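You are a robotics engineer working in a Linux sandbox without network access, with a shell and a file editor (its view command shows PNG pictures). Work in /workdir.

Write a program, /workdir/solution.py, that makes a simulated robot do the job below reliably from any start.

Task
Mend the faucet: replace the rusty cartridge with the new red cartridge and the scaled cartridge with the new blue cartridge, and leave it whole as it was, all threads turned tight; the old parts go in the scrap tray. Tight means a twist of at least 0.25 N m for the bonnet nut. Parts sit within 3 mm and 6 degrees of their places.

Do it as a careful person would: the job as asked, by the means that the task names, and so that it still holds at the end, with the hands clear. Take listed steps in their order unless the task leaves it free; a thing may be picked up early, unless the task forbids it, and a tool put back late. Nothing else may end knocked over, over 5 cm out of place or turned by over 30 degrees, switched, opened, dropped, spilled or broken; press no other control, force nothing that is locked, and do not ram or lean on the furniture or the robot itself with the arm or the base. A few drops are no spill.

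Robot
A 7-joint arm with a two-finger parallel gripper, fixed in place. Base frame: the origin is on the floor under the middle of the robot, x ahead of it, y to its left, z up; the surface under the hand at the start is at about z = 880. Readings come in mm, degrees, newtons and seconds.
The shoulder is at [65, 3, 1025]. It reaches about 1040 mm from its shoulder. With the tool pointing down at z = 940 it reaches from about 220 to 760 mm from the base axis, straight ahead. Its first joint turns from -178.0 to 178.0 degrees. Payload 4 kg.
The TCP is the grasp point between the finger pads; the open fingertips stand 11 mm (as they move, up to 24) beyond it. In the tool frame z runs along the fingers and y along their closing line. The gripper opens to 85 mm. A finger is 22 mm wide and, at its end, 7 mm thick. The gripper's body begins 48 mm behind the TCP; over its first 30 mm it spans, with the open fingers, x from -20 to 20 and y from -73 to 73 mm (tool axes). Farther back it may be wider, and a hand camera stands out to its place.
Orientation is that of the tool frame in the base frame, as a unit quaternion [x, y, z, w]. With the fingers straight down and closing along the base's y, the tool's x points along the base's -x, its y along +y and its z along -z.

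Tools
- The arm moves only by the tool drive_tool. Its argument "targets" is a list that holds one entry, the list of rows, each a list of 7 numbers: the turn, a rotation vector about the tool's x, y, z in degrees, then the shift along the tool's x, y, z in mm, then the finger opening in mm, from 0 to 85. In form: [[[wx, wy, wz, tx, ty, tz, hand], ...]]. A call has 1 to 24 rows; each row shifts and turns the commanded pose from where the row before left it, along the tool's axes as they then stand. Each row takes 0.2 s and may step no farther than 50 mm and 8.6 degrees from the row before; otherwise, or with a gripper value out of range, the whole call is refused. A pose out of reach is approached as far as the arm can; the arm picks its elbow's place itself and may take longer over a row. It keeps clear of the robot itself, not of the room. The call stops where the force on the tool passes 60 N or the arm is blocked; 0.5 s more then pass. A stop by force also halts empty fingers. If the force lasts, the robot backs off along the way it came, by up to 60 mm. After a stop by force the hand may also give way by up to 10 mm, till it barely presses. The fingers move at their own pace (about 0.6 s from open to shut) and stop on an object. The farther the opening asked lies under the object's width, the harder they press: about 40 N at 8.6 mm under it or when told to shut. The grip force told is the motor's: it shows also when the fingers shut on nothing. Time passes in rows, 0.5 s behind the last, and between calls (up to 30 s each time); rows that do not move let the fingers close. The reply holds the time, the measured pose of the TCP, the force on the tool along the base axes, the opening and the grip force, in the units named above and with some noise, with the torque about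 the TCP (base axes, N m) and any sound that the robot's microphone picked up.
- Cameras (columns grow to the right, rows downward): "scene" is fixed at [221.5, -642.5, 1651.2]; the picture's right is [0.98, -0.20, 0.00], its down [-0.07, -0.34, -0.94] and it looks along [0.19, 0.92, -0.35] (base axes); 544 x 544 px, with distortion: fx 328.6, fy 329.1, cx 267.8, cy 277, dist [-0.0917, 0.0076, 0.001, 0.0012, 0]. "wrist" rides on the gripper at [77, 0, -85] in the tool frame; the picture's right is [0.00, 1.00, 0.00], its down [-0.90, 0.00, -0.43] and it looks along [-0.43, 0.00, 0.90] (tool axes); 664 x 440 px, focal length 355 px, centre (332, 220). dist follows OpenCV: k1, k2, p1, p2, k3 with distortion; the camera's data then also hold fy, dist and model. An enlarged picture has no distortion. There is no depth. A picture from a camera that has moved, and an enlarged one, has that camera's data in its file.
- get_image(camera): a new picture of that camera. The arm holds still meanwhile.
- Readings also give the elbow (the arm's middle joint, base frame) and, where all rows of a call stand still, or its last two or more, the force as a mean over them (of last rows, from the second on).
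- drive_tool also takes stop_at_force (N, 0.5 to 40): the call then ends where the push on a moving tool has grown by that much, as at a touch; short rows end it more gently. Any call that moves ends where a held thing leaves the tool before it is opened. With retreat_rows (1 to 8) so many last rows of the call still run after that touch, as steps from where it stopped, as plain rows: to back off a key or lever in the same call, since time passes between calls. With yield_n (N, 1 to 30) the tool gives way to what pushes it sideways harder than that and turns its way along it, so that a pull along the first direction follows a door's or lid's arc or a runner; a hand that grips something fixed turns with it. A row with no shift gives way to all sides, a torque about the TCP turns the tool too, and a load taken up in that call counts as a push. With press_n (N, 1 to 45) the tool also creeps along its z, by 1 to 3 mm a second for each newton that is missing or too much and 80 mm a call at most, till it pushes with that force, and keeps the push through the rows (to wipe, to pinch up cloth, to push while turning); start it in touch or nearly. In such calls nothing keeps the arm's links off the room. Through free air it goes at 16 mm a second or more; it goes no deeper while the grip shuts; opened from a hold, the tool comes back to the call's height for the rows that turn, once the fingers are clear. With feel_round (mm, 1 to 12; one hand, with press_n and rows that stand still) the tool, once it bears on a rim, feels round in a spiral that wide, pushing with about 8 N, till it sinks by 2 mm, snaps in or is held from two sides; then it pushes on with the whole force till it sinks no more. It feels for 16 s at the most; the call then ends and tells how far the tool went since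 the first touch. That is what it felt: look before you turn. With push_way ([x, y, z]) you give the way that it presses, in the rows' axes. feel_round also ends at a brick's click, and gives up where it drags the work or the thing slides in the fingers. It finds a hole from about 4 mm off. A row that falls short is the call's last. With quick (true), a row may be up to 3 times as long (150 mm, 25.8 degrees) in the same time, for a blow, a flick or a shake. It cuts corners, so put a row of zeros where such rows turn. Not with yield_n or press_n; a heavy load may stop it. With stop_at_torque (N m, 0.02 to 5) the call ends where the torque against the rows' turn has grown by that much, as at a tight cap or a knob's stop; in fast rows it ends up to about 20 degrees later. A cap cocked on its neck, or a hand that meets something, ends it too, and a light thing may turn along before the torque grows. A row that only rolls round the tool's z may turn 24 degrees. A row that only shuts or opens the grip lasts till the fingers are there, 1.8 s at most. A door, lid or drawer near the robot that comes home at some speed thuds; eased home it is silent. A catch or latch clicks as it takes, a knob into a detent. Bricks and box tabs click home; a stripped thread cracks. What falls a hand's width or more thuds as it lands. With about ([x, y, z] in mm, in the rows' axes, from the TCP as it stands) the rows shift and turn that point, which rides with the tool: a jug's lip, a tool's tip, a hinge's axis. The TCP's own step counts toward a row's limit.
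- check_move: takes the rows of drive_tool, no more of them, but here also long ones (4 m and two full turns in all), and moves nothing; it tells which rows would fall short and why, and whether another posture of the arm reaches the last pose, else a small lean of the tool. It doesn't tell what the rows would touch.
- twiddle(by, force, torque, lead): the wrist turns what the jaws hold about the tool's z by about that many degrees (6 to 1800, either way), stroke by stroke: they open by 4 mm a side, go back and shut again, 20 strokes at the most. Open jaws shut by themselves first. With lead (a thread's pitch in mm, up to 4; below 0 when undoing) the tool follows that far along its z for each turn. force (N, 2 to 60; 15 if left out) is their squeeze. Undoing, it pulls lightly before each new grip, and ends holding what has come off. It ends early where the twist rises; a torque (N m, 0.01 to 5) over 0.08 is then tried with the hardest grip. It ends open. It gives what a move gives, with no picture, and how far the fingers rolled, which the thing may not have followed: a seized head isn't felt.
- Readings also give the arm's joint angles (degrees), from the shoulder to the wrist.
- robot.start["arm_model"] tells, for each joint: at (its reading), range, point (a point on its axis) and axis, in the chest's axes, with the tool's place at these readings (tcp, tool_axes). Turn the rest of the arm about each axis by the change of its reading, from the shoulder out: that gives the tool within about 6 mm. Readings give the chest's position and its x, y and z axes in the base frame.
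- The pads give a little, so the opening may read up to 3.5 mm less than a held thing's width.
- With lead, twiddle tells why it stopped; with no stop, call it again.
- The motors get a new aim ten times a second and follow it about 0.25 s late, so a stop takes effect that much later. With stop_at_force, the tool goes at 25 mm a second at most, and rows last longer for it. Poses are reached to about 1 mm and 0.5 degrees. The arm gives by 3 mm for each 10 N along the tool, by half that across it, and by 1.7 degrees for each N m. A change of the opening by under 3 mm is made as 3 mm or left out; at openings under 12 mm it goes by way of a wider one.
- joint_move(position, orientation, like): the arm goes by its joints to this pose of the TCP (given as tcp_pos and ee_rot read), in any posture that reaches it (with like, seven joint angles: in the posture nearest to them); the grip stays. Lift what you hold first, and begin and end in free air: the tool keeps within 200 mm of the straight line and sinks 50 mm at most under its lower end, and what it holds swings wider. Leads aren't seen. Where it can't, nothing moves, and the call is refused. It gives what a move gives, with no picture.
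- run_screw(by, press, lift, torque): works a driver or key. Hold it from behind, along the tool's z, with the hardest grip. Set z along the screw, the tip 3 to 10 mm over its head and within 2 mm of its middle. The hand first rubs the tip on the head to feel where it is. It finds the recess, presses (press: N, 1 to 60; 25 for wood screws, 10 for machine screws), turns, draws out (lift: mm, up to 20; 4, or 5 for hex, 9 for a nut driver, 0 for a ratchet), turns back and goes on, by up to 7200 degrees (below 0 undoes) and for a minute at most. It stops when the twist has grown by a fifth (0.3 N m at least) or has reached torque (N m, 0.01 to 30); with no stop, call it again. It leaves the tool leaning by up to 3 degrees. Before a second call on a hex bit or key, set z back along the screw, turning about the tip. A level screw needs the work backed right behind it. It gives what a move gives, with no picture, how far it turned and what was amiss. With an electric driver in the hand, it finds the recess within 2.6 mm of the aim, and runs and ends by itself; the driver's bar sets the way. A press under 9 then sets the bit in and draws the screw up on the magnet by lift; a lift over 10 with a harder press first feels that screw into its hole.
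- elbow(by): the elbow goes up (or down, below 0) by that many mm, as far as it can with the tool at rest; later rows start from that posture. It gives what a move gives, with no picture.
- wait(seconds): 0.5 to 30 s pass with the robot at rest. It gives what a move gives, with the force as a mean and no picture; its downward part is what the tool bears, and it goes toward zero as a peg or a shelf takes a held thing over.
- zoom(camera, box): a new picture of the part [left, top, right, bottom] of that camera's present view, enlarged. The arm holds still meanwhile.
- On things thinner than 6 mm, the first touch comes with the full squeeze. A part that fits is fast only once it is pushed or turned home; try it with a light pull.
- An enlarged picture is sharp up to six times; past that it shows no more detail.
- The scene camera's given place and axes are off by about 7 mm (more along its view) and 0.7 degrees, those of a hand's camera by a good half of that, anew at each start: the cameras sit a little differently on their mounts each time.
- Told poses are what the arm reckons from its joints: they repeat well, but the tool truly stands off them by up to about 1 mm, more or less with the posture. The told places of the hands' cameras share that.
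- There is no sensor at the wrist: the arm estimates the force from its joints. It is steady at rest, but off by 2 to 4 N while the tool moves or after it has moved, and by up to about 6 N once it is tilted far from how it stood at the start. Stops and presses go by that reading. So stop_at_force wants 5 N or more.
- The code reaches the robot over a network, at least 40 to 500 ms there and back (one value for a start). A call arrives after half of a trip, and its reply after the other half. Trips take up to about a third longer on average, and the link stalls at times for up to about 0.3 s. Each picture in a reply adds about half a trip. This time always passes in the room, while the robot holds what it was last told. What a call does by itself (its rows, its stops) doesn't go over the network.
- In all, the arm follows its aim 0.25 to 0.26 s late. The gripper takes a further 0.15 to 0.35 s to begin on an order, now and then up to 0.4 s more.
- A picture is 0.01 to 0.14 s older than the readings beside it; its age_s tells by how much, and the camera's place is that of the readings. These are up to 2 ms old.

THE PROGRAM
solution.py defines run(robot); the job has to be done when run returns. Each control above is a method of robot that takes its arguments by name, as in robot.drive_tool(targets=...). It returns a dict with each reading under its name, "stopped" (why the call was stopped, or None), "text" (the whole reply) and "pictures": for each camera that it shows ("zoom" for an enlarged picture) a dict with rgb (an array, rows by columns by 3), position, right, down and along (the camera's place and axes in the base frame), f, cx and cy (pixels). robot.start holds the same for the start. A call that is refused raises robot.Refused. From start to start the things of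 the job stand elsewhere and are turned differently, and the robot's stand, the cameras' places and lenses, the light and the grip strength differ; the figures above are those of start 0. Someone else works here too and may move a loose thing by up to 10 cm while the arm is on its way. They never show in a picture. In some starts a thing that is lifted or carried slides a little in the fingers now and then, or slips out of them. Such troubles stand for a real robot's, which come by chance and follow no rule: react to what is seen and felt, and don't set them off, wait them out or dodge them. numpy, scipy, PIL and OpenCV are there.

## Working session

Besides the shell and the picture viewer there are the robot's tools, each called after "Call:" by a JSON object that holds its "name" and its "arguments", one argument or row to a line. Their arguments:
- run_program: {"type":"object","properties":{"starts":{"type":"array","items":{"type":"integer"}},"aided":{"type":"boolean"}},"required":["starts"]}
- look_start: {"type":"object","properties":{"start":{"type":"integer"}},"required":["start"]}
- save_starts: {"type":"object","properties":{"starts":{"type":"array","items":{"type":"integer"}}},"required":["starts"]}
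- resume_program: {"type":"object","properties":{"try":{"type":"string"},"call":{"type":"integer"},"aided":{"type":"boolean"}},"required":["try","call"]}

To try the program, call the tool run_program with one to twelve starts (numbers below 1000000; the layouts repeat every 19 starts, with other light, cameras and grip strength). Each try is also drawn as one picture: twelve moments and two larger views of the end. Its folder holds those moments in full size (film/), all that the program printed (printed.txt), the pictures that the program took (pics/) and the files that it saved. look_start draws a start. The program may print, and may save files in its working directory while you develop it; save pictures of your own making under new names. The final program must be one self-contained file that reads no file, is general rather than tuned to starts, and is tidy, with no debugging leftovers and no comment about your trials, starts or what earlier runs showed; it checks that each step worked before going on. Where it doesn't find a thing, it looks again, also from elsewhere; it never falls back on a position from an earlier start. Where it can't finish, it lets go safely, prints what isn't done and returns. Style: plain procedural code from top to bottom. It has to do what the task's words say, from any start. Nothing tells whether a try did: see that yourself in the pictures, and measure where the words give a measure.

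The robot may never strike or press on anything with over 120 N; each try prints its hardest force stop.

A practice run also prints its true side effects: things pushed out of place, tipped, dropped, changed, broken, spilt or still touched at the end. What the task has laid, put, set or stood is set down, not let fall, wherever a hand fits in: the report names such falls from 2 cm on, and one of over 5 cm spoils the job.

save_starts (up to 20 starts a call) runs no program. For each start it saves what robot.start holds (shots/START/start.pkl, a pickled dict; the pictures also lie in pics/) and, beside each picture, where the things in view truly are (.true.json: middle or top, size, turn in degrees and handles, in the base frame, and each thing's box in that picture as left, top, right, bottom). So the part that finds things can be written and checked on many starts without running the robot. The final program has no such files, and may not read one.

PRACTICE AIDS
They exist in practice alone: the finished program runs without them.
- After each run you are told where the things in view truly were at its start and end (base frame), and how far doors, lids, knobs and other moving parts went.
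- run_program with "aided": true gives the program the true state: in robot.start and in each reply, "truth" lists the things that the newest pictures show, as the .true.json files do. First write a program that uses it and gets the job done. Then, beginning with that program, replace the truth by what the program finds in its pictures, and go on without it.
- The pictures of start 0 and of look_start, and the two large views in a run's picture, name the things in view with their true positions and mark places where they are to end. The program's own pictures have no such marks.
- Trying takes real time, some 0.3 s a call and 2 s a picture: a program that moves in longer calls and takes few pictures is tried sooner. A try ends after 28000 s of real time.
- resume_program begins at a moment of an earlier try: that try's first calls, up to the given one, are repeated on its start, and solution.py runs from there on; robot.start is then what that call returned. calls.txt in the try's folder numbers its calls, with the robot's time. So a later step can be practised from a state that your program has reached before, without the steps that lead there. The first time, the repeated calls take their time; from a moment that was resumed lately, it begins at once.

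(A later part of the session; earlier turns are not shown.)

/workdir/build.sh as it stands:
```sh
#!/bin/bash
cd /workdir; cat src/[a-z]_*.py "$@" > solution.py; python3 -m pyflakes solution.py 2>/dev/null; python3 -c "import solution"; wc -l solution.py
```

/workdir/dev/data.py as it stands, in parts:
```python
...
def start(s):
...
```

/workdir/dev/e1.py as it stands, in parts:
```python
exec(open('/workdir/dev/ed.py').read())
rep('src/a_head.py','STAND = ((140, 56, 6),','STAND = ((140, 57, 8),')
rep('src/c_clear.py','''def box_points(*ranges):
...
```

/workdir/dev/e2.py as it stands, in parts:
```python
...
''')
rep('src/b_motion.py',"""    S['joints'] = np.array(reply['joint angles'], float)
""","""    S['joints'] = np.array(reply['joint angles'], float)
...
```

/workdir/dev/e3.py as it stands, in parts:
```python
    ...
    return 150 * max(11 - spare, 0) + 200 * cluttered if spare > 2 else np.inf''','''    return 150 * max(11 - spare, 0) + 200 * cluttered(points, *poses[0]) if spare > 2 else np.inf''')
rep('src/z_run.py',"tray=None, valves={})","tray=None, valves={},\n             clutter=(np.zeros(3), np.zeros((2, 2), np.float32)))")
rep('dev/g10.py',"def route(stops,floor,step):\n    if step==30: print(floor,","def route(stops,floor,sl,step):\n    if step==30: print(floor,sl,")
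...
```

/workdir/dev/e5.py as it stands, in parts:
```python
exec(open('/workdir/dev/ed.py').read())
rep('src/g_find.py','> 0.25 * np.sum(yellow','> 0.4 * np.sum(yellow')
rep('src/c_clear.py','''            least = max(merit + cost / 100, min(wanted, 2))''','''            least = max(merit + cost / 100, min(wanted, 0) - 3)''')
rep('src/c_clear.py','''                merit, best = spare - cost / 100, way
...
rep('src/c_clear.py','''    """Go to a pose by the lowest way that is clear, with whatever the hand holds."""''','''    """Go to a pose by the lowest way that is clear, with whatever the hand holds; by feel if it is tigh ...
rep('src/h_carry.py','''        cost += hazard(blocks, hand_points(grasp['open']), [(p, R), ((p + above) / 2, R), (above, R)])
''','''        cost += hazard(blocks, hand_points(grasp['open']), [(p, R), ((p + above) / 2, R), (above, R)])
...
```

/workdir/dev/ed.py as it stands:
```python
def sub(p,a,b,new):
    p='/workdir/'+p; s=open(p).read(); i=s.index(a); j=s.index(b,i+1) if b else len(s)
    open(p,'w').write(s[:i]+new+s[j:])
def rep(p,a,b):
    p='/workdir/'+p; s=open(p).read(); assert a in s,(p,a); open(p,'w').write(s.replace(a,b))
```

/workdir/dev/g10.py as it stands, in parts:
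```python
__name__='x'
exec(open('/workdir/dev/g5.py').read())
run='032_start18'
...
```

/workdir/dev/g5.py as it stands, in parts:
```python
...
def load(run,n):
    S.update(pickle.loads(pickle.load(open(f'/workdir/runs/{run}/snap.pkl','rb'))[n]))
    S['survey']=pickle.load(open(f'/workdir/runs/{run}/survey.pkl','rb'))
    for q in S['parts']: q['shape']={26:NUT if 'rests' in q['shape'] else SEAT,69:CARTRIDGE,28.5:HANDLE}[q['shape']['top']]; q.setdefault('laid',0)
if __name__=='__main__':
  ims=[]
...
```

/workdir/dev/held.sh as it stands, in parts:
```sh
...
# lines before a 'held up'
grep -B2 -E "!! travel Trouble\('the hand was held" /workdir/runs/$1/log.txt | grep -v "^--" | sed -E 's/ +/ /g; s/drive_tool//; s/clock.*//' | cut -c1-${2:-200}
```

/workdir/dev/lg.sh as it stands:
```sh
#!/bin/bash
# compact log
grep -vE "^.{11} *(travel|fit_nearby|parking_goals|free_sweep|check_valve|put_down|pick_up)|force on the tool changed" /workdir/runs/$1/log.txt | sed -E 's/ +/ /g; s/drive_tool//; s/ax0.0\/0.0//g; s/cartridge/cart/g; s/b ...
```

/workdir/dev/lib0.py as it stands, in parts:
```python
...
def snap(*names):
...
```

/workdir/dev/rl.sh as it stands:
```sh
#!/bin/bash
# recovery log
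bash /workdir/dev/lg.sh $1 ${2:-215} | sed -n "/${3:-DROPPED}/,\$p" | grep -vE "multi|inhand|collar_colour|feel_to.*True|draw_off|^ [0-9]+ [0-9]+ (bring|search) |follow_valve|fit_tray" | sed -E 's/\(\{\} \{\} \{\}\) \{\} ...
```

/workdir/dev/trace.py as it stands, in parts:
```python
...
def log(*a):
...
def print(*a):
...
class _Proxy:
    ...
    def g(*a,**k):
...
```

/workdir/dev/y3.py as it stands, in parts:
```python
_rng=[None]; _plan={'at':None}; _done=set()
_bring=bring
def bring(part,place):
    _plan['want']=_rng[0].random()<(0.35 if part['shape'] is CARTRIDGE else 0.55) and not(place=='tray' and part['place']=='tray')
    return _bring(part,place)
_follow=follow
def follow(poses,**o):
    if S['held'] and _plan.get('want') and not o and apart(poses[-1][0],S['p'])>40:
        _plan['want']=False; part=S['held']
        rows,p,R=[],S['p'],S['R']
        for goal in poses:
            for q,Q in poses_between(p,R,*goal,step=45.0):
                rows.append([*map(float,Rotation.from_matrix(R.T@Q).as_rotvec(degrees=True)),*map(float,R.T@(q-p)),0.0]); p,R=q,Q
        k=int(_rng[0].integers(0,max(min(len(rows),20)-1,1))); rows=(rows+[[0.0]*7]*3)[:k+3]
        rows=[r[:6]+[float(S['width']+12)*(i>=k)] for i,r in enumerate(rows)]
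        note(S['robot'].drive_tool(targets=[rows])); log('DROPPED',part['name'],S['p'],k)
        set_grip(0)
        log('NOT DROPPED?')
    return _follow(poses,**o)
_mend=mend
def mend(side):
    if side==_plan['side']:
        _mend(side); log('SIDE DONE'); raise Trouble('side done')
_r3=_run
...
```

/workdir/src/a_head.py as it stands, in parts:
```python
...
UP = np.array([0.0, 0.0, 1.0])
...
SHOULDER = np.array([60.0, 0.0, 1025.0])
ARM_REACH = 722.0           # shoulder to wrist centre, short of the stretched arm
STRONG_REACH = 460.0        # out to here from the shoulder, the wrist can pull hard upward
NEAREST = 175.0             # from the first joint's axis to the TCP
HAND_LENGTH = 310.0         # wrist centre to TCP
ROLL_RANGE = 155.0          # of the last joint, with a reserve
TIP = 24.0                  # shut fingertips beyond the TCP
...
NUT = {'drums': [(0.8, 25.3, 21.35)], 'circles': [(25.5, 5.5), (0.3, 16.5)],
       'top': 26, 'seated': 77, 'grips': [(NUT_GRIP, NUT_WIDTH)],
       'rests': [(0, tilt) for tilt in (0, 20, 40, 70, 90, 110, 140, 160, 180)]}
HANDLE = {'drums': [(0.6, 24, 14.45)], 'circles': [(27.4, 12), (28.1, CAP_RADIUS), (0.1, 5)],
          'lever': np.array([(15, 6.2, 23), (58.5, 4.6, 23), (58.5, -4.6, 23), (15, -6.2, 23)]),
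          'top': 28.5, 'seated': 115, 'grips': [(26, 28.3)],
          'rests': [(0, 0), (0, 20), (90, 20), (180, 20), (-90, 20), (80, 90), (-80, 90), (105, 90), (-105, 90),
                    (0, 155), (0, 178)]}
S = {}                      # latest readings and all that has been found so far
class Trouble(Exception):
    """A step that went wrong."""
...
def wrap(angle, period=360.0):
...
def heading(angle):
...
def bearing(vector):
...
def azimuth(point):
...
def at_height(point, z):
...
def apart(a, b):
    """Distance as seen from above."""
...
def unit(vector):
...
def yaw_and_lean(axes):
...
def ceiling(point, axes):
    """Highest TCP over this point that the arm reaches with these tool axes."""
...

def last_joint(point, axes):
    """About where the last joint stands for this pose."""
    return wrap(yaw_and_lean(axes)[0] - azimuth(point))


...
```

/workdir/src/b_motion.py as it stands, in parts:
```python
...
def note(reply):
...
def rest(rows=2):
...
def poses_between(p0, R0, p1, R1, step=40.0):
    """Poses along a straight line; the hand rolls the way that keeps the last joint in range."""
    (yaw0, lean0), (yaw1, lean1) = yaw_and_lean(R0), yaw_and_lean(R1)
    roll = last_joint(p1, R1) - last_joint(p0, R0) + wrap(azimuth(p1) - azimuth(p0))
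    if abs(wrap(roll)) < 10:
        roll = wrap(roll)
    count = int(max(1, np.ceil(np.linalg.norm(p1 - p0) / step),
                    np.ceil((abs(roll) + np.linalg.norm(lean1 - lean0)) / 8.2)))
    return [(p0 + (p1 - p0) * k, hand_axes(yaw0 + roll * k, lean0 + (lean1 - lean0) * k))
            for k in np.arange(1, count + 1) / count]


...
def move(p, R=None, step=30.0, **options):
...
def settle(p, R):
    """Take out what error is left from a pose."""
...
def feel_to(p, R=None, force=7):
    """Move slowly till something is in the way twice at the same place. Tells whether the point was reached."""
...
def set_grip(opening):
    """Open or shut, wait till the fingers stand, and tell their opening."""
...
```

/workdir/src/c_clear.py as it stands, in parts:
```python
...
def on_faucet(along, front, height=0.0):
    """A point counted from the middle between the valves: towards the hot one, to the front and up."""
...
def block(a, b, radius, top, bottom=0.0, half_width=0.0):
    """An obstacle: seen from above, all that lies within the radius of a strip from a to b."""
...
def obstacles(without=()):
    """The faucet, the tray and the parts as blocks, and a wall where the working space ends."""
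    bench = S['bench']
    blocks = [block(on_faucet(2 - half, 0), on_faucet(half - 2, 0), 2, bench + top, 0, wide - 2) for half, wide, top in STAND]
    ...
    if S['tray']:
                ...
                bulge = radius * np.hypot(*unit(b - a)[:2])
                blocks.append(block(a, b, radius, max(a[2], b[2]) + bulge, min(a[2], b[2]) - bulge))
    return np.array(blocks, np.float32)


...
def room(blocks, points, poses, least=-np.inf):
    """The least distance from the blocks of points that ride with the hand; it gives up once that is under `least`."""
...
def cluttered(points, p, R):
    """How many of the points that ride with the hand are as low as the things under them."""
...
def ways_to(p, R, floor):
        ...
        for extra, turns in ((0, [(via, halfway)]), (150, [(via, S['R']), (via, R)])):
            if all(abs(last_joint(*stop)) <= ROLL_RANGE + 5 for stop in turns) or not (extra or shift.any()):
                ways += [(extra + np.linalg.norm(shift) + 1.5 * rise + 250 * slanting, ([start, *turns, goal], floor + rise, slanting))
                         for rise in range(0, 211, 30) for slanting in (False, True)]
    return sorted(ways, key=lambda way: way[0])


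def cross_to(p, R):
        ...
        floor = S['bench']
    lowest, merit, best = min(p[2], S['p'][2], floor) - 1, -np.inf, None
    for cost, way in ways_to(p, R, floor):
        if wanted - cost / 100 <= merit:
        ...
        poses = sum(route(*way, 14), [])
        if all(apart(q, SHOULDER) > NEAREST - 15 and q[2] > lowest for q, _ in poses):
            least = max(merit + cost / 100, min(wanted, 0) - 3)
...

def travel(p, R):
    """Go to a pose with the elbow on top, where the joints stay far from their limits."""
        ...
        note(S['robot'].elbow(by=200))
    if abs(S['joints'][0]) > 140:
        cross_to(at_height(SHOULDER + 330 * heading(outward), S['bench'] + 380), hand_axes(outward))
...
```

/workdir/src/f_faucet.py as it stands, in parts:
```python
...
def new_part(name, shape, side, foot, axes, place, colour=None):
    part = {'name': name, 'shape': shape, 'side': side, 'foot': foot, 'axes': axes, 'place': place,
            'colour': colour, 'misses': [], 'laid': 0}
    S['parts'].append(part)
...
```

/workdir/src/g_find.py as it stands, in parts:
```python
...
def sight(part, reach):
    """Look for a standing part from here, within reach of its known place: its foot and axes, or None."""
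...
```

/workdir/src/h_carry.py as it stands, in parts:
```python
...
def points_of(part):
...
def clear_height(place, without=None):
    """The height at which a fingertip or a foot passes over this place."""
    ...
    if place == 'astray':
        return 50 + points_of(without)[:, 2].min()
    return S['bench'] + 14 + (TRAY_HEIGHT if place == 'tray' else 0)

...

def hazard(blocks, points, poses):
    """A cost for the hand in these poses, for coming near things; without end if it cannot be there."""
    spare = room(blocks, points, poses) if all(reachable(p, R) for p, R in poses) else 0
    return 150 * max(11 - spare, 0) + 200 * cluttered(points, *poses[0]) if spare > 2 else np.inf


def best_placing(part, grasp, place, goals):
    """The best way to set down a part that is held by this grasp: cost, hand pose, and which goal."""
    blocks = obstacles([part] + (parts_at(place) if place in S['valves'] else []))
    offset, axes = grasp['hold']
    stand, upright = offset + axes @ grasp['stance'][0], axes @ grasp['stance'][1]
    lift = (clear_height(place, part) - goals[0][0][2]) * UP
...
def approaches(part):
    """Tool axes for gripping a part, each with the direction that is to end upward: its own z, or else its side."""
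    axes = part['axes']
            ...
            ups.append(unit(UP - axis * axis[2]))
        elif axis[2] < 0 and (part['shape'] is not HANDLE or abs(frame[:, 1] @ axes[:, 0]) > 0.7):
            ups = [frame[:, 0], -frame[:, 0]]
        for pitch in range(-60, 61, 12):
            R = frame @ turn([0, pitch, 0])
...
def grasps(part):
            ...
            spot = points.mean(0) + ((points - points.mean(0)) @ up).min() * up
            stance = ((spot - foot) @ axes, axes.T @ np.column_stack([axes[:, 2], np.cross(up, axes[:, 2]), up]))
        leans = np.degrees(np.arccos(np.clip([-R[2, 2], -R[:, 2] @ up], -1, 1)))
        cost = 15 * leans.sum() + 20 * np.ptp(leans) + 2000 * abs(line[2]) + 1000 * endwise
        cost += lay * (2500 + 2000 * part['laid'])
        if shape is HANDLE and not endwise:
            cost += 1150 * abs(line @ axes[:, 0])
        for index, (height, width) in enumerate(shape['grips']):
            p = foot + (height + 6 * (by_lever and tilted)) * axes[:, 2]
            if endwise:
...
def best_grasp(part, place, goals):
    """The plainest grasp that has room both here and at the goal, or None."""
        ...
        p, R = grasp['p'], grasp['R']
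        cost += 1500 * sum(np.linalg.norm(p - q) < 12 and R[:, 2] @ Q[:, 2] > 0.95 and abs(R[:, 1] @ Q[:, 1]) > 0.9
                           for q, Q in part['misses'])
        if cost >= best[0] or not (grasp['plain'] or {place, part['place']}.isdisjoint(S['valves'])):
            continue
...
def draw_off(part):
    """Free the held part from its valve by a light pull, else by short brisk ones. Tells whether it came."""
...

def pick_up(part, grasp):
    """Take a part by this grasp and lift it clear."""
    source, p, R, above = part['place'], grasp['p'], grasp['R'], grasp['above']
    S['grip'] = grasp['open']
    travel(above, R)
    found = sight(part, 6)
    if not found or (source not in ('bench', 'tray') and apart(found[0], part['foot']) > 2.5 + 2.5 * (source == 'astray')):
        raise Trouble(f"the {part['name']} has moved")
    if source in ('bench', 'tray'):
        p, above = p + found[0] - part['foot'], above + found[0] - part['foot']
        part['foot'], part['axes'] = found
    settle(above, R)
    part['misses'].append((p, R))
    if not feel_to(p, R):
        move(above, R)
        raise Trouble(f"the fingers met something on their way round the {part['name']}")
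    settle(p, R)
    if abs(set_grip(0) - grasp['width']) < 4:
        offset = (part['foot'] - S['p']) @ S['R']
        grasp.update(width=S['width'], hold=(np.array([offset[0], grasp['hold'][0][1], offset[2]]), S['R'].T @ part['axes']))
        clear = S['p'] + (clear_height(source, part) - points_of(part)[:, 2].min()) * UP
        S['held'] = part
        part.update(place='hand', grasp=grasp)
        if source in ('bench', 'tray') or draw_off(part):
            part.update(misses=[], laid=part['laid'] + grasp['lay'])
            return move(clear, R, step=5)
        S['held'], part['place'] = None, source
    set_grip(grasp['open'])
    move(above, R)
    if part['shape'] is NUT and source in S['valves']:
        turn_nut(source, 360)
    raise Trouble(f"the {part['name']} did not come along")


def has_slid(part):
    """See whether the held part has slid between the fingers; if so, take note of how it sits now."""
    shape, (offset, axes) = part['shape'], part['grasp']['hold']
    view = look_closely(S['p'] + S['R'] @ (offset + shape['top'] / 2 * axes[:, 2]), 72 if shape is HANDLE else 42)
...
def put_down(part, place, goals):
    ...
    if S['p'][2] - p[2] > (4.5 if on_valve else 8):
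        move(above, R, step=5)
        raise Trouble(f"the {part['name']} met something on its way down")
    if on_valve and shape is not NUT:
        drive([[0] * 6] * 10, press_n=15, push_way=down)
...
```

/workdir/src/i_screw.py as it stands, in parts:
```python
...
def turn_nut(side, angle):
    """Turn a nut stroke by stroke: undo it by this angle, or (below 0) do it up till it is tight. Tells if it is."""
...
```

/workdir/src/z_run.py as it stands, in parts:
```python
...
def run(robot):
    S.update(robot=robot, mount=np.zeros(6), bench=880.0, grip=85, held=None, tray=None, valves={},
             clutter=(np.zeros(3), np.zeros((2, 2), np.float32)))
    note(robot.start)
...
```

```bash
cd /workdir; bash dev/rl.sh 035_start2 180 "^ 80[0-9] " | grep -E "identify|fit_any|DROP" | head -12; echo; bash dev/rl.sh 035_start18 180 "^ 85[0-9] " | grep -vE "!! [sipbct]|changed_spots|sight.*\(" | head -32
```

```text
 802 1229 DROPPED cold handle [ 358.7 -79.6 1075.3] 10
 826 1265 fit_anyhow  -> (0.27 [ 277.57 -191.07 891.67] ax-143.7/89.8) mid [ 269.14 -179.59 891.63] z [-0.59 0.81 -0. ] x [-0.8 -0.59 -
 826 1265 identify cold handle [ 263.73 -189.5 898.1 ] -> False lost T[70.0, 172.0, 57.0] yaw-138.0 tilt90 z[37.0, 77.0] cpu8.3
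 834 1285 fit_anyhow  -> (0.24 [ 457.5 -28.45 1021.79] ax-39.0/87
 834 1285 identify cold handle [ 426.88 -37.7 1020.1 ] -> False lost T[70.0, 172.0, 57.0] yaw-138.0 tilt90 z[37.0, 77.0] cpu55.8
 840 1325 fit_anyhow  -> (0.55 [ 452.99 -105.63 897.26] ax-43.7/73.6) mid [ 443.14 -115.1 893.24] z [-0.69 -0.66 -0.28] x [ 0.72 -0.68 
 840 1325 identify cold handle [ 458.73 -129.5 898.1 ] -> True astray T[70.0, 172.0, 57.0] yaw-138.0 tilt90 z[37.0, 77.0] cpu10.3
 849 1350 fit_anyhow  -> (0.58 [430.14 -86.55 896.03] ax-49.9/76.8) mid [420.18 -96.21 892.77] z [-0.7 -0.68 -0.23] x [ 0.62 -0.73 0.29
 849 1350 identify cold handle [ 443.14 -115.1 893.24] -> True astray T[70.0, 172.0, 57.0] yaw-138.0 tilt90 z[37.0, 77.0] cpu9.7
 860 1382 fit_anyhow  -> (0.40 [436.59 -91.65 888.74] ax136.2/86.3) mid [ 426.76 -101.92 889.65] z [-0.69 -0.72 0.06] x [-0.72 0.69 0.01
 860 1382 identify cold handle [420.18 -96.21 892.77] -> False lost T[70.0, 172.0, 57.0] yaw-138.0 tilt90 z[37.0, 77.0] cpu10.0
 883 1427 fit_anyhow  -> (0.26 [ 438.6 -47.22 1028.17] ax130.1/87

 853 1400 >  {} stop: ['heard: thud'] [ 494.6 195.3 1076.3] F [-2.8 0.3 1.6] Tz -0.01 w 40.4 
 853 1400 DROPPED cold handle [ 494.6 195.3 1076.3] 8
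 854 1401 PRINT Trying again: the cold handle slipped out of the fingers.
 881 1440 fit_anyhow  -> (0.53 [494.14 38.62 894.97] ax-41.8/88.1) mid [484.71 27.95 895.45] z [-0.66 -0.75 0.03] x [ 0.74 -0.66 -0.16] 
 881 1440 identify cold handle [494.65 29.92 898.35] -> True astray T[501.0, 14.0, 891.0] yaw-42.0 tilt90 z[871.0, 911.0] cpu9.6
 884 1455 best_grasp cold handle -> {} p [484.53 27.74 905.06] z [ 0. 0. -1.] yaw 139 w 28.9/46 lay True 
 902 1479 has_slid cold handle -> False hold [-0.09 14.51 9.85] pitch -0.3 | p [473.1 112.61 917.78] ax164.8/2.1 T[494.0, 107.0, 904.0] yaw-15.0 tilt92 z[884.0, 925.0] 
 904 1483 feel_to [473.31 112.69 899.09] ax164.7/2.0 -> False at [473.3 112.4 904.9] F [-1.2 -0.9 2.9] 
 916 1502 fit_anyhow  -> (0.60 [477.06 126.3 894.99] ax-15.2/88.7) mid [473.37 112.54 895.3 ] z [-0.26 -0.97 0.02] x [ 0.95 -0.26 -0.16
 916 1502 identify cold handle [473.59 113.24 894.76] -> True astray T[494.0, 107.0, 891.0] yaw-15.0 tilt90 z[871.0, 911.0] cpu9.6
 918 1514 best_grasp cold handle -> {} p [489.94 89.73 900.06] z [ 0.15 0.57 -0.81] yaw 75 w 72.3/80 lay False 
 928 1530 PRINT Trying again: the cold handle did not come along.
 938 1546 fit_anyhow  -> (0.60 [497.31 140.84 895.27] ax17.3/89.6) mid [501.56 127.24 895.37] z [ 0.3 -0.95 0.01] x [ 0.94 0.29 -0.15] 
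 938 1546 identify cold handle [473.37 112.54 895.3 ] -> True astray T[522.0, 134.0, 891.0] yaw17.0 tilt90 z[871.0, 911.0] cpu9.4
 940 1559 best_grasp cold handle -> {} p [527.75 116.83 900.31] z [-0.18 0.56 -0.81] yaw 107 w 72.4/85 lay False 
 952 1578 PRINT Trying again: the cold handle did not come along.
 964 1596 fit_anyhow  -> (0.58 [510.33 154.22 895.29] ax32.0/89.7) mid [517.91 142.15 895.35] z [ 0.53 -0.85 0. ] x [ 0.82 0.51 -0.25] 
 964 1596 identify cold handle [501.56 127.24 895.37] -> True astray T[537.0, 153.0, 891.0] yaw31.0 tilt90 z[871.0, 911.0] cpu8.7
 966 1608 best_grasp cold handle -> {} p [545.73 138.66 895.67] z [-0.31 0.5 -0.81] yaw 122 w 71.4/85 lay False 
 972 1619 feel_to [545.73 138.66 895.67] ax122.1/36.0 -> False at [546.8 138.4 903.8] F [-2.2 0.2 1.3] 
 973 1620 PRINT Trying again: the fingers met something on their way round the cold handle.
 985 1639 fit_anyhow  -> (0.52 [510.6 154.37 895.04] ax30.6/88.9) mid [517.9 142.13 895.32] z [ 0.51 -0.86 0.02] x [ 0.85 0.5 -0.18] cp
 985 1639 identify cold handle [517.91 142.15 895.35] -> True astray T[537.0, 153.0, 891.0] yaw31.0 tilt90 z[871.0, 911.0] cpu9.6
 988 1652 best_grasp cold handle -> {} p [545.77 138.1 896.38] z [ 0. 0. -1.] yaw 121 w 72.2/85 lay True 
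1007 1677 has_slid cold handle -> False hold [ 31.79 -21.87 1.95] pitch -88.9 | p [519.91 144.26 911.65] ax120.4/1.2 T[511.0, 159.0, 906.0] yaw30.0 tilt91 z[886.0, 926.0] 
1009 1681 feel_to [520.29 145.11 891.81] ax120.2/1.1 -> False at [520.5 145.6 896.6] F [1.6 0.1 2.3] 
1021 1700 fit_anyhow  -> (0.59 [485.08 161.91 895.12] ax30.2/89.4) mid [492.28 149.61 895.27] z [ 0.5 -0.86 0.01] x [ 0.85 0.5 -0.17] c
1021 1700 identify cold handle [492.49 149.25 895.58] -> True astray T[511.0, 161.0, 891.0] yaw30.0 tilt90 z[871.0, 911.0] cpu9.8
1024 1713 best_grasp cold handle -> {} p [520.13 145.34 899.71] z [-0.3 0.51 -0.81] yaw 120 w 72.2/85 lay False 
1034 1730 PRINT Trying again: the cold handle did not come along.
1046 1749 fit_anyhow  -> (0.56 [494.98 176.59 894.71] ax45.4/89.2) mid [505.14 166.61 894.9 ] z [ 0.71 -0.7 0.01] x [ 0.69 0.7 -0.18] c
1046 1749 identify cold handle [492.28 149.61 895.27] -> True astray T[521.0, 182.0, 891.0] yaw45.0 tilt90 z[871.0, 911.0] cpu9.6
```

```bash
cd /workdir; grep -l -E "left the tool|slipped" runs/0[0-3]*/log.txt runs/0[0-3]*/printed.txt 2>/dev/null | grep -v 035_ | cut -d/ -f2 | sort -u | tr '\n' ' '; echo; for r in $(grep -l -E "left the tool" runs/0[0-3]*/log.txt | grep -v 035_); do echo $r; grep -B4 -m1 "left the tool" $r | sed -E 's/ +/ /g; s/drive_tool//; s/stop: stopped//; s/the held thing left the tool; the commanded pose is//' | cut -c1-150; done; ls runs | wc -l; grep -h "has_slid.*True" runs/0[0-3]*/log.txt | wc -l;  grep -h "has_slid" runs/0[0-3]*/log.txt | wc -l
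```

```text
022_start0 028_start18 031_start10 
runs/022_start0/log.txt
 540 816 sight blue cartridge 6 -> ([290.17 80.21 880. ] ax4.5/0.0) T[291.0, 80.0, 915.0] yaw96.0 tilt0 z[880.0, 949.0] 
 541 820 feel_to [290.17 80.21 941.5 ] ax14.5/0.0 -> True at [289.7 79.8 941. ] F [ 2.8 1.3 -0.7] 
 547 825 check_hold blue cartridge -> (0.73 [-0.43 0. 61.14] ax9.9/0.5) hold [ 0.09 0. 61.8 ] pitch 0.0 | p [290.5 80.12 941.69] ax14.4/0.2 T[291.0, 8
 548 826 put_down blue cartridge cold (([327.85 174.66 944. ] 92.04) ([327.85 174.66 944. ] -87.96))
 549 828 >  {}  in row 4:  [] [ 288.7 80.7 1039.4] F [2.4 1. 0.2] Tz -0.04 w 0.0 
runs/028_start18/log.txt
 222 334 feel_to [ 581.1 324.4 1014.1] ax90.5/12.1 -> True at [ 581.1 325. 1013.3] F [-0.4 0.3 -1.1] 
 222 334 draw_off -> True 
 223 336 pick_up -> {} 
 223 336 put_down rusty cartridge tray [162]
 225 338 >  {}  in row 3:  [] [ 645.9 306.7 1051. ] F [ 0.6 1. -0.9] Tz -0.07 w 0.0 
runs/031_start10/log.txt
 303 547 feel_to [ 346.4 -174.5 914. ] ax-104.6/36.0 -> True at [ 346.4 -174.6 913.5] F [-0.5 -1.2 -2.5] 
 303 547 draw_off -> True 
 304 550 pick_up -> {} 
 304 550 put_down rusty cartridge bench [288]
 306 553 >  {}  in row 8:  [] [ 275.5 -133.5 991. ] F [ 0.5 -1.1 0.5] Tz -0.05 w 0.0 
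80
15
275
```

```bash
cd /workdir; python3 - <<'E'
import pickle,glob,numpy as np
s=pickle.load(open(sorted(glob.glob('shots/*/start.pkl'))[0],'rb'))
m=s['arm_model']
J=m['joints'] if isinstance(m,dict) and 'joints' in m else m
print(m.keys() if isinstance(m,dict) else '')
for j in J: print(j)
print({k:v for k,v in m.items() if k!='joints'})
E
grep -B3 "^ *610 .*travel" runs/035_start2/log.txt | sed -E 's/ +/ /g' | cut -c1-260 | head -2;  grep -E "^ *(59[0-9]|60[0-9]|61[0-9]) .*(best_grasp|travel)" runs/035_start2/log.txt | sed -E 's/ +/ /g' | cut -c1-200; grep -E "^ *(6[4-7][0-9]) .*(best_grasp|travel)" runs/035_start18/log.txt | sed -E 's/ +/ /g' | cut -c1-200
```

```text
dict_keys(['at', 'range', 'point', 'axis', 'slides', 'tcp', 'tool_axes'])
at
range
point
axis
slides
tcp
tool_axes
{'at': [118.83, -23.05, 73.13, 84.81, 22.42, 101.41, 137.45], 'range': [[-175.0, 175.0], [-126.0, 126.0], [-175.0, 175.0], [2.0, 145.0], [-175.0, 175.0], [-117.0, 117.0], [-175.0, 175.0]], 'point': [[60.0, 0.0, -128.4], [64.7, 2.6, 0.0], [110.0, -66.5, 193.6], [145.4, -134.6, 389.6], [291.9, 7.3, 432.9], [368.5, 77.5, 453.7], [368.1, 77.6, 286.2]], 'axis': [[0.0, 0.0, 1.0], [-0.876, -0.4823, 0.0], [-0.1888, 0.3429, -0.9202], [-0.6789, 0.6315, 0.3746], [-0.7237, -0.6615, -0.1964], [-0.6748, 0.738, 0.0007], [0.0016, 0.0005, 1.0]], 'slides': [False, False, False, False, False, False, False], 'tcp': [367.9, 77.5, 144.2], 'tool_axes': [[-1.0, 0.0019, 0.0016], [0.0019, 1.0, -0.0005], [-0.0016, -0.0005, -1.0]]}
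 607 933 put_down scaled cartridge bench [288]
 609 939 > drive_tool {} stop: [] [ 474.3 -256.1 991.9] F [ 0.5 1.2 -2.2] Tz -0.1 w 29.3 clock: 939.1 | tcp_pos: [474.3, -256.1, 991.9] | ee_rot: [0.856, -0.403, -0.252, -0.204] | force: [0.5, 1.2, -2.2] | wrist_torque: [0.01, 0.32, -0.1] | grip_wid
 590 906 travel [ 509.43 -257.53 1013.56] ax-15.0/0.0 -> None err 0.7 j [-28. 30. 2. 72. -1. 78. 16.] drift 1 
 592 915 travel [ 407.96 -144.33 1097.4 ] ax59.9/15.0 -> None err 0.3 j [-32. -2. -11. 100. 3. 66. 80.] drift -3 
 593 915 best_grasp scaled cartridge bench [288] -> {} p [ 467.05 -235.51 906.19] z [ 0.58 0.12 -0.81] yaw 12 w 30.0/47 lay False 
 595 919 travel [ 467.05 -235.51 957.58] ax11.6/36.0 -> None err 1.6 j [-55. 18. -6. 116. -51. 39. 100.] drift 58 
 610 940 !! travel Trouble('the hand was held up on its way')
 614 945 travel [ 646.64 -318.89 1075.4 ] ax-45.6/15.0 -> None err 1.1 j [-35. 42. -16. 43. 11. 81. -21.] drift -5 
 617 952 travel [ 648.45 -338.71 956.32] ax82.1/44.0 -> None err 0.7 j [-18. 54. -16. 55. 58. 80. 75.] drift -37 
 641 1043 travel [ 459.29 225.13 1016.68] ax180.0/0.0 -> None err 0.6 j [ 3. 28. -42. 83. 19. 76. 134.] drift -17 
 645 1051 travel [ 553.16 199.55 1016.68] ax-30.0/0.0 -> None err 0.5 j [ 30. 32. 15. 68. -8. 80. -46.] drift 6 
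 647 1063 travel [ 442.19 206.07 1105.76] ax165.0/0.0 -> None err 0.6 j [ 10. 18. -27. 75. 8. 88. 129.] drift -7 
 648 1063 best_grasp blue cartridge bench [288] -> {} p [473.58 224.39 907.4 ] z [ 0.41 -0.03 -0.91] yaw 175 w 9.6/27 lay False 
 650 1066 travel [473.58 224.39 957.52] ax175.2/24.0 -> None err 0.7 j [ 22. 18. -22. 109. 37. 43. 108.] drift -39 
 662 1085 !! travel Trouble('the hand was held up on its way')
 665 1090 travel [ 501.73 251.42 1105.76] ax90.0/0.0 -> None err 0.6 j [ 16. 30. -28. 58. 13. 94. 52.] drift -9 
 668 1095 travel [518.63 199.96 956.93] ax77.9/56.0 -> None err 0.8 j [-42. 44. -53. 111. -41. 33. 114.] drift 59 
 672 1100 travel [518.08 197.55 965.65] ax77.9/58.8 -> None err 0.5 j [-25. 35. -24. 112. -65. 52. 134.] drift 79 
 679 1109 travel [ 516.99 193.49 1008.19] ax75.0/0.0 -> None err 0.3 j [30. 27. 12. 78. -5. 75. 57.] drift 5 
```

```bash
cd /workdir; cp -r src old/src_035; cat > dev/e6.py <<'E'
exec(open('/workdir/dev/ed.py').read())
rep('src/a_head.py','''ARM_REACH = 722.0 ''','''UPPER_ARM, FOREARM = 421.0, 314.0
ARM_REACH = 722.0 ''')
rep('src/a_head.py','''STRONG_REACH = 460.0 ''','''ARM_FOLDED = 265.0          # the same, short of the folded arm
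STRONG_REACH = 460.0 ''')
rep('src/a_head.py','''ROLL_RANGE = 155.0 ''','''WRIST_BEND = (15.0, 113.0)  # between forearm and fingers, with a reserve
ROLL_RANGE = 155.0 ''')
sub('src/a_head.py','def last_joint',None,'''def forearm(point, axes):
    """The forearm's direction, in the tool's axes, when the elbow is on top."""
    wrist = point - HAND_LENGTH * axes[:, 2] - SHOULDER
    span = np.linalg.norm(wrist)
    bend = np.arccos(np.clip((FOREARM ** 2 + span ** 2 - UPPER_ARM ** 2) / (2 * FOREARM * span), -1, 1))
    slope = np.arcsin(wrist[2] / span) - bend
    return (np.cos(slope) * unit(at_height(wrist, 0)) + np.sin(slope) * UP) @ axes


def last_joint(point, axes):
    return bearing(forearm(point, axes))


def strain(point, axes):
    """How far a pose lies beyond the arm's easy range, in degrees or the like; below zero within it."""
    wrist, arm = point - HAND_LENGTH * axes[:, 2], forearm(point, axes)
    bend = np.degrees(np.arccos(np.clip(arm[2], -1, 1)))
    near = max(NEAREST - min(apart(point, SHOULDER), apart(wrist, SHOULDER)), ARM_FOLDED - np.linalg.norm(wrist - SHOULDER))
    return max(point[2] - ceiling(point, axes), near / 3, abs(bearing(arm)) - ROLL_RANGE,
               WRIST_BEND[0] - bend, 1.5 * (bend - WRIST_BEND[1]))


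def reachable(point, axes):
    return strain(point, axes) <= 0


''')
rep('src/b_motion.py','''    if abs(wrap(roll)) < 10:
        roll = wrap(roll)
''','''    roll += wrap(yaw1 - yaw0 - roll)
    if abs(wrap(roll)) < 10:
        roll = wrap(roll)
''')
rep('src/c_clear.py','''            if all(abs(last_joint(*stop)) <= ROLL_RANGE + 5 for stop in turns) or not (extra or shift.any()):
                ways += [(extra + np.linalg.norm(shift) + 1.5 * rise + 250 * slanting, ([start, *turns, goal], floor + rise, slanting))
                         for rise in range(0, 211, 30) for slanting in (False, True)]
''','''            cost, stops = extra + np.linalg.norm(shift), [start, *turns, goal]
            ways += [(cost + 1.5 * rise + 250 * slanting, (stops, floor + rise, slanting))
                     for rise in range(0, 211, 30) for slanting in (False, True)]
''')
rep('src/c_clear.py','''    lowest, merit, best = min(p[2], S['p'][2], floor) - 1, -np.inf, None
''','''    lowest, allowed = min(p[2], S['p'][2], floor) - 1, max(strain(S['p'], S['R']), strain(p, R), 0) + 5
    merit, best = -np.inf, None
''')
rep('src/c_clear.py','''all(apart(q, SHOULDER) > NEAREST - 15 and q[2] > lowest for q, _ in poses)''','''all(q[2] > lowest and strain(q, Q) < allowed for q, Q in poses)''')
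rep('src/c_clear.py','''blocks.append(block(a, b, radius, max(a[2], b[2]) + bulge''','''blocks.append(block(a, b, max(radius, 9), max(a[2], b[2]) + bulge''')
rep('src/c_clear.py','''    if abs(S['joints'][0]) > 140:''','''    if abs(S['joints'][0]) > 140 and abs(S['joints'][0] - outward) > 90:''')
rep('src/f_faucet.py',"'colour': colour, 'misses': [], 'laid': 0}","'colour': colour, 'laid': 0}")
rep('src/z_run.py',"tray=None, valves={},\n             clutter","tray=None, valves={},\n             misses=[], clutter")
rep('src/h_carry.py','''        return 50 + points_of(without)[:, 2].min()
''','''        under = [side for side, valve in S['valves'].items() if apart(valve['seat']['foot'], without['foot']) < 45]
        return max([40 + points_of(without)[:, 2].min()] + [clear_height(side) for side in under])
''')
sub('src/h_carry.py','def hazard','def best_placing','''def hazard(blocks, points, poses):
    """A cost for the hand in these poses, for coming near things or near a failed try; without end if it cannot be there."""
    p, R = poses[0]
    if not all(reachable(*pose) for pose in poses) or p[2] + (points[points[:, 2] < -20] @ R[2]).min() < S['bench'] + 3:
        return np.inf
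    spare = room(blocks, points, poses, 2)
    misses = sum(np.linalg.norm(p - q) < 25 and R[:, 2] @ Q[:, 2] > 0.95 and abs(R[:, 1] @ Q[:, 1]) > 0.9 for q, Q in S['misses'])
    return 150 * max(11 - spare, 0) + 200 * cluttered(points, p, R) + 1500 * misses if spare > 2 else np.inf


''')
rep('src/h_carry.py','''        cost += 1500 * sum(np.linalg.norm(p - q) < 12 and R[:, 2] @ Q[:, 2] > 0.95 and abs(R[:, 1] @ Q[:, 1]) > 0.9
                           for q, Q in part['misses'])
''','')
rep('src/h_carry.py','''        elif axis[2] < 0 and (part['shape'] is not HANDLE or abs(frame[:, 1] @ axes[:, 0]) > 0.7):
            ups = [frame[:, 0], -frame[:, 0]]
''','''        elif axis[2] < 0:
            rolls = part['shape'] is not HANDLE or abs(frame[:, 1] @ axes[:, 0]) > 0.7
            ups = [-axis] + rolls * [frame[:, 0], -frame[:, 0]]
''')
rep('src/h_carry.py','''its own z, or else its side."""''','''its own z, or else another."""''')
rep('src/h_carry.py','''            stance = ((spot - foot) @ axes, axes.T @ np.column_stack([axes[:, 2], np.cross(up, axes[:, 2]), up]))
''','''            level = axes[:, 2] if abs(up @ axes[:, 2]) < 0.5 else axes[:, 0]
            stance = ((spot - foot) @ axes, axes.T @ np.column_stack([level, np.cross(up, level), up]))
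''')
rep('src/h_carry.py','''        cost += lay * (2500 + 2000 * part['laid'])
''','''        cost += lay * (2500 + 2000 * part['laid'] + 4000 * (up[2] > 0.9 and not tilted))
''')
rep('src/h_carry.py',"(height + 6 * (by_lever and tilted))","(20 if by_lever and tilted else height)")
sub('src/h_carry.py','def pick_up','def has_slid','''def pick_up(part, grasp):
    """Take a part by this grasp and lift it clear."""
    source, p, R, above = part['place'], grasp['p'], grasp['R'], grasp['above']
    S['grip'] = grasp['open']
    S['misses'].append((p, R))
    travel(above, R)
    if source != 'astray':
        found = sight(part, 6)
        if not found or (source in S['valves'] and apart(found[0], part['foot']) > 2.5):
            raise Trouble(f"the {part['name']} has moved")
        if source not in S['valves']:
            p, above = p + found[0] - part['foot'], above + found[0] - part['foot']
            part['foot'], part['axes'] = found
    settle(above, R)
    if not feel_to(p, R):
        move(above, R)
        raise Trouble(f"the fingers met something on their way round the {part['name']}")
    settle(p, R)
    if abs(set_grip(0) - grasp['width']) < 4:
        offset = (part['foot'] - S['p']) @ S['R']
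        grasp.update(width=S['width'], hold=(np.array([offset[0], grasp['hold'][0][1], offset[2]]), S['R'].T @ part['axes']))
        clear = S['p'] + (clear_height(source, part) - points_of(part)[:, 2].min()) * UP
        S['held'] = part
        part.update(place='hand', grasp=grasp)
        if source in ('bench', 'tray') or draw_off(part):
            S['misses'].pop()
            part['laid'] = part['laid'] + 1 if grasp['lay'] else 0
            return move(clear, R, step=5)
        S['held'], part['place'] = None, source
    set_grip(grasp['open'])
    move(above, R)
    if part['shape'] is NUT and source in S['valves']:
        turn_nut(source, 360)
    raise Trouble(f"the {part['name']} did not come along")


''')
rep('src/h_carry.py','''    travel(above, R)
    settle(above, R)
    return p, R, goal''','''    S['misses'].append((p, R))
    travel(above, R)
    S['misses'].pop()
    settle(above, R)
    return p, R, goal''')
rep('src/h_carry.py','''        move(above, R, step=5)
        raise Trouble(f"the {part['name']} met''','''        move(above, R, step=5)
        S['misses'].append((p, R))
        raise Trouble(f"the {part['name']} met''')
rep('dev/g5.py',"q.setdefault('laid',0)","q.setdefault('laid',0)\n    S.setdefault('misses',[])")
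E
python3 dev/e6.py; ./build.sh dev/trace.py; cat > dev/g13.py <<'E'
__name__='x'
exec(open('/workdir/dev/g5.py').read())
rows=[]
for run in sorted(glob.glob('/workdir/runs/03[45]*')):
    for n,s in pickle.load(open(run+'/snap.pkl','rb')).items():
        s=pickle.loads(s); j=s['joints']; w=s['p']-310*s['R'][:,2]
        side=(s['elbow']-SHOULDER)@heading(azimuth(w)+90)
        f=forearm(s['p'],s['R'])
        rows.append((n,abs(side),np.degrees(np.arccos(-s['R'][2,2])),wrap(j[6]-bearing(f)),j[5]-np.degrees(np.arccos(f[2])),strain(s['p'],s['R']),j[5],j[3]))
r=np.array(rows); r=r[r[:,0]>8]
for name,m in (('flat',(r[:,2]<20)&(r[:,1]<60)),('tilt',(r[:,2]>20)&(r[:,1]<60)),('side',r[:,1]>60)):
    print(name,m.sum(),'j7 err',np.percentile(abs(r[m,3]),[50,90,99,100]),'j6 err',np.percentile(r[m,4],[0,5,50,95,100]),'strain',np.percentile(r[m,5],[50,90,99,100]),'j6max',r[m,6].max())
for run,n in (('035_start3',147),('035_start2',258),('035_start18',917),('035_start18',287)):
    load(run,n); S['clutter']=pickle.load(open(f'runs/{run}/clutter.pkl','rb'))
    part=[q for q in S['parts'] if q['place']=='astray'][0]
    goals=[(on_faucet(a,-120),s) for a in (-80,-70,-60,-50,0,10) for s in range(0,360,15)]
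    t=time.time(); g=best_grasp(part,'bench',goals); print(part['name'],'%.1fs'%(time.time()-t),g and (g['p'],g['R'][:,2],round(yaw_and_lean(g['R'])[0]),g['width'],g['open'],g['lay']))
E
python3 dev/g13.py | sed 's/np.float64//g; s/array//g; s/np.int64//'
```

```text
1816 solution.py
flat 5928 j7 err [ 3.77  8.59 12.4  17.44] j6 err [-1.23 -0.19  0.13  1.25  3.44] strain [-40.18  -8.88   0.39   6.  ] j6max 115.0
tilt 254 j7 err [ 3.75  8.01 13.89 17.75] j6 err [-6.24 -5.17  0.02  5.59  8.88] strain [-20.71  -0.75   7.53   9.04] j6max 117.7
side 2082 j7 err [24.5  56.71 65.   68.6 ] j6 err [-27.62  -1.37   6.04  32.3   36.51] strain [-27.74  -4.69   7.11  14.57] j6max 117.6/workdir/dev/g13.py:9: RuntimeWarning: invalid value encountered in arccos
  rows.append((n,abs(side),np.degrees(np.arccos(-s['R'][2,2])),wrap(j[6]-bearing(f)),j[5]-np.degrees(np.arccos(f[2])),strain(s['p'],s['R']),j[5],j[3]))
Traceback (most recent call last):
  File "/workdir/dev/g13.py", line 17, in <module>
    t=time.time(); g=best_grasp(part,'bench',goals); print(part['name'],'%.1fs'%(time.time()-t),g and (g['p'],g['R'][:,2],round(yaw_and_lean(g['R'])[0]),g['width'],g['open'],g['lay']))
                     ~~~~~~~~~~^^^^^^^^^^^^^^^^^^^^
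  File "<string>", line 1411, in best_grasp
  File "<string>", line 1376, in grasps
  File "<string>", line 1366, in approaches
TypeError: can't multiply sequence by non-int of type 'numpy.bool'
```

```bash
cd /workdir; python3 - <<'E'
exec(open('/workdir/dev/ed.py').read())
rep('src/h_carry.py','''            rolls = part['shape'] is not HANDLE or abs(frame[:, 1] @ axes[:, 0]) > 0.7
            ups = [-axis] + rolls * [frame[:, 0], -frame[:, 0]]
''','''            ups = [-axis]
            if part['shape'] is not HANDLE or abs(frame[:, 1] @ axes[:, 0]) > 0.7:
                ups += [frame[:, 0], -frame[:, 0]]
''')
sub('dev/g13.py','rows=[]',"for run,n in (('035_start3'",'')
E
python3 dev/g13.py | sed 's/np.float64//g; s/array//g; s/np.int64//'
```

```text
cold handle 0.1s (([581.  , -91.01, 905.09]), ([-0.03,  0.07, -1.  ]), 107, 28.3, 45.3, np.True_)
cold handle 0.1s (([ 306.56, -118.87,  904.7 ]), ([ 0.,  0., -1.]), -7, (28.400583125193887), (45.40058312519389), np.True_)
cold handle 0.1s (([493.04, 101.32, 900.06]), ([ 0.15,  0.57, -0.81]), -105, (72.34511109361338), 85, np.False_)
cold bonnet nut 0.1s (([392.2 , 207.25, 903.58]), ([ 0.,  0., -1.]), -180, 42.8, 59.8, np.True_)
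```

```bash
cd /workdir; python3 - <<'E'
exec(open('/workdir/dev/ed.py').read())
sub('dev/y3.py','_bring=bring','_mend=mend','''_bring=bring
def bring(part,place):
    _plan['want']=_rng[0].random()<0.45 and not(place=='tray' and part['place']=='tray')
    _plan['left']=_rng[0].uniform(5,90)
    return _bring(part,place)
_follow=follow
def follow(poses,**o):
    if S['held'] and _plan.get('want') and not o:
        part=S['held']; rows,p,R,k=[],S['p'],S['R'],None
        for goal in poses:
            for q,Q in poses_between(p,R,*goal,step=45.0):
                _plan['left']-=np.linalg.norm(q-p)
                if k is None and _plan['left']<0: k=len(rows)
                rows.append([*map(float,Rotation.from_matrix(R.T@Q).as_rotvec(degrees=True)),*map(float,R.T@(q-p)),0.0]); p,R=q,Q
        if k is not None:
            _plan['want']=False; k=min(k,20); rows=(rows+[[0.0]*7]*3)[:k+3]
            rows=[r[:6]+[float(S['width']+12)*(i>=k)] for i,r in enumerate(rows)]
            note(S['robot'].drive_tool(targets=[rows])); log('DROPPED',part['name'],S['p'],k)
            S['grip']=S['width']; rest(3); p=S['p']; S['held']=None; part.update(place='lost',foot=p)
            raise Trouble('dropped '+part['name'])
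    return _follow(poses,**o)
''')
rep('dev/y3.py','SEED=1','SEED=2')
E
./build.sh dev/trace.py dev/y3.py
```

```text
1857 solution.py
```

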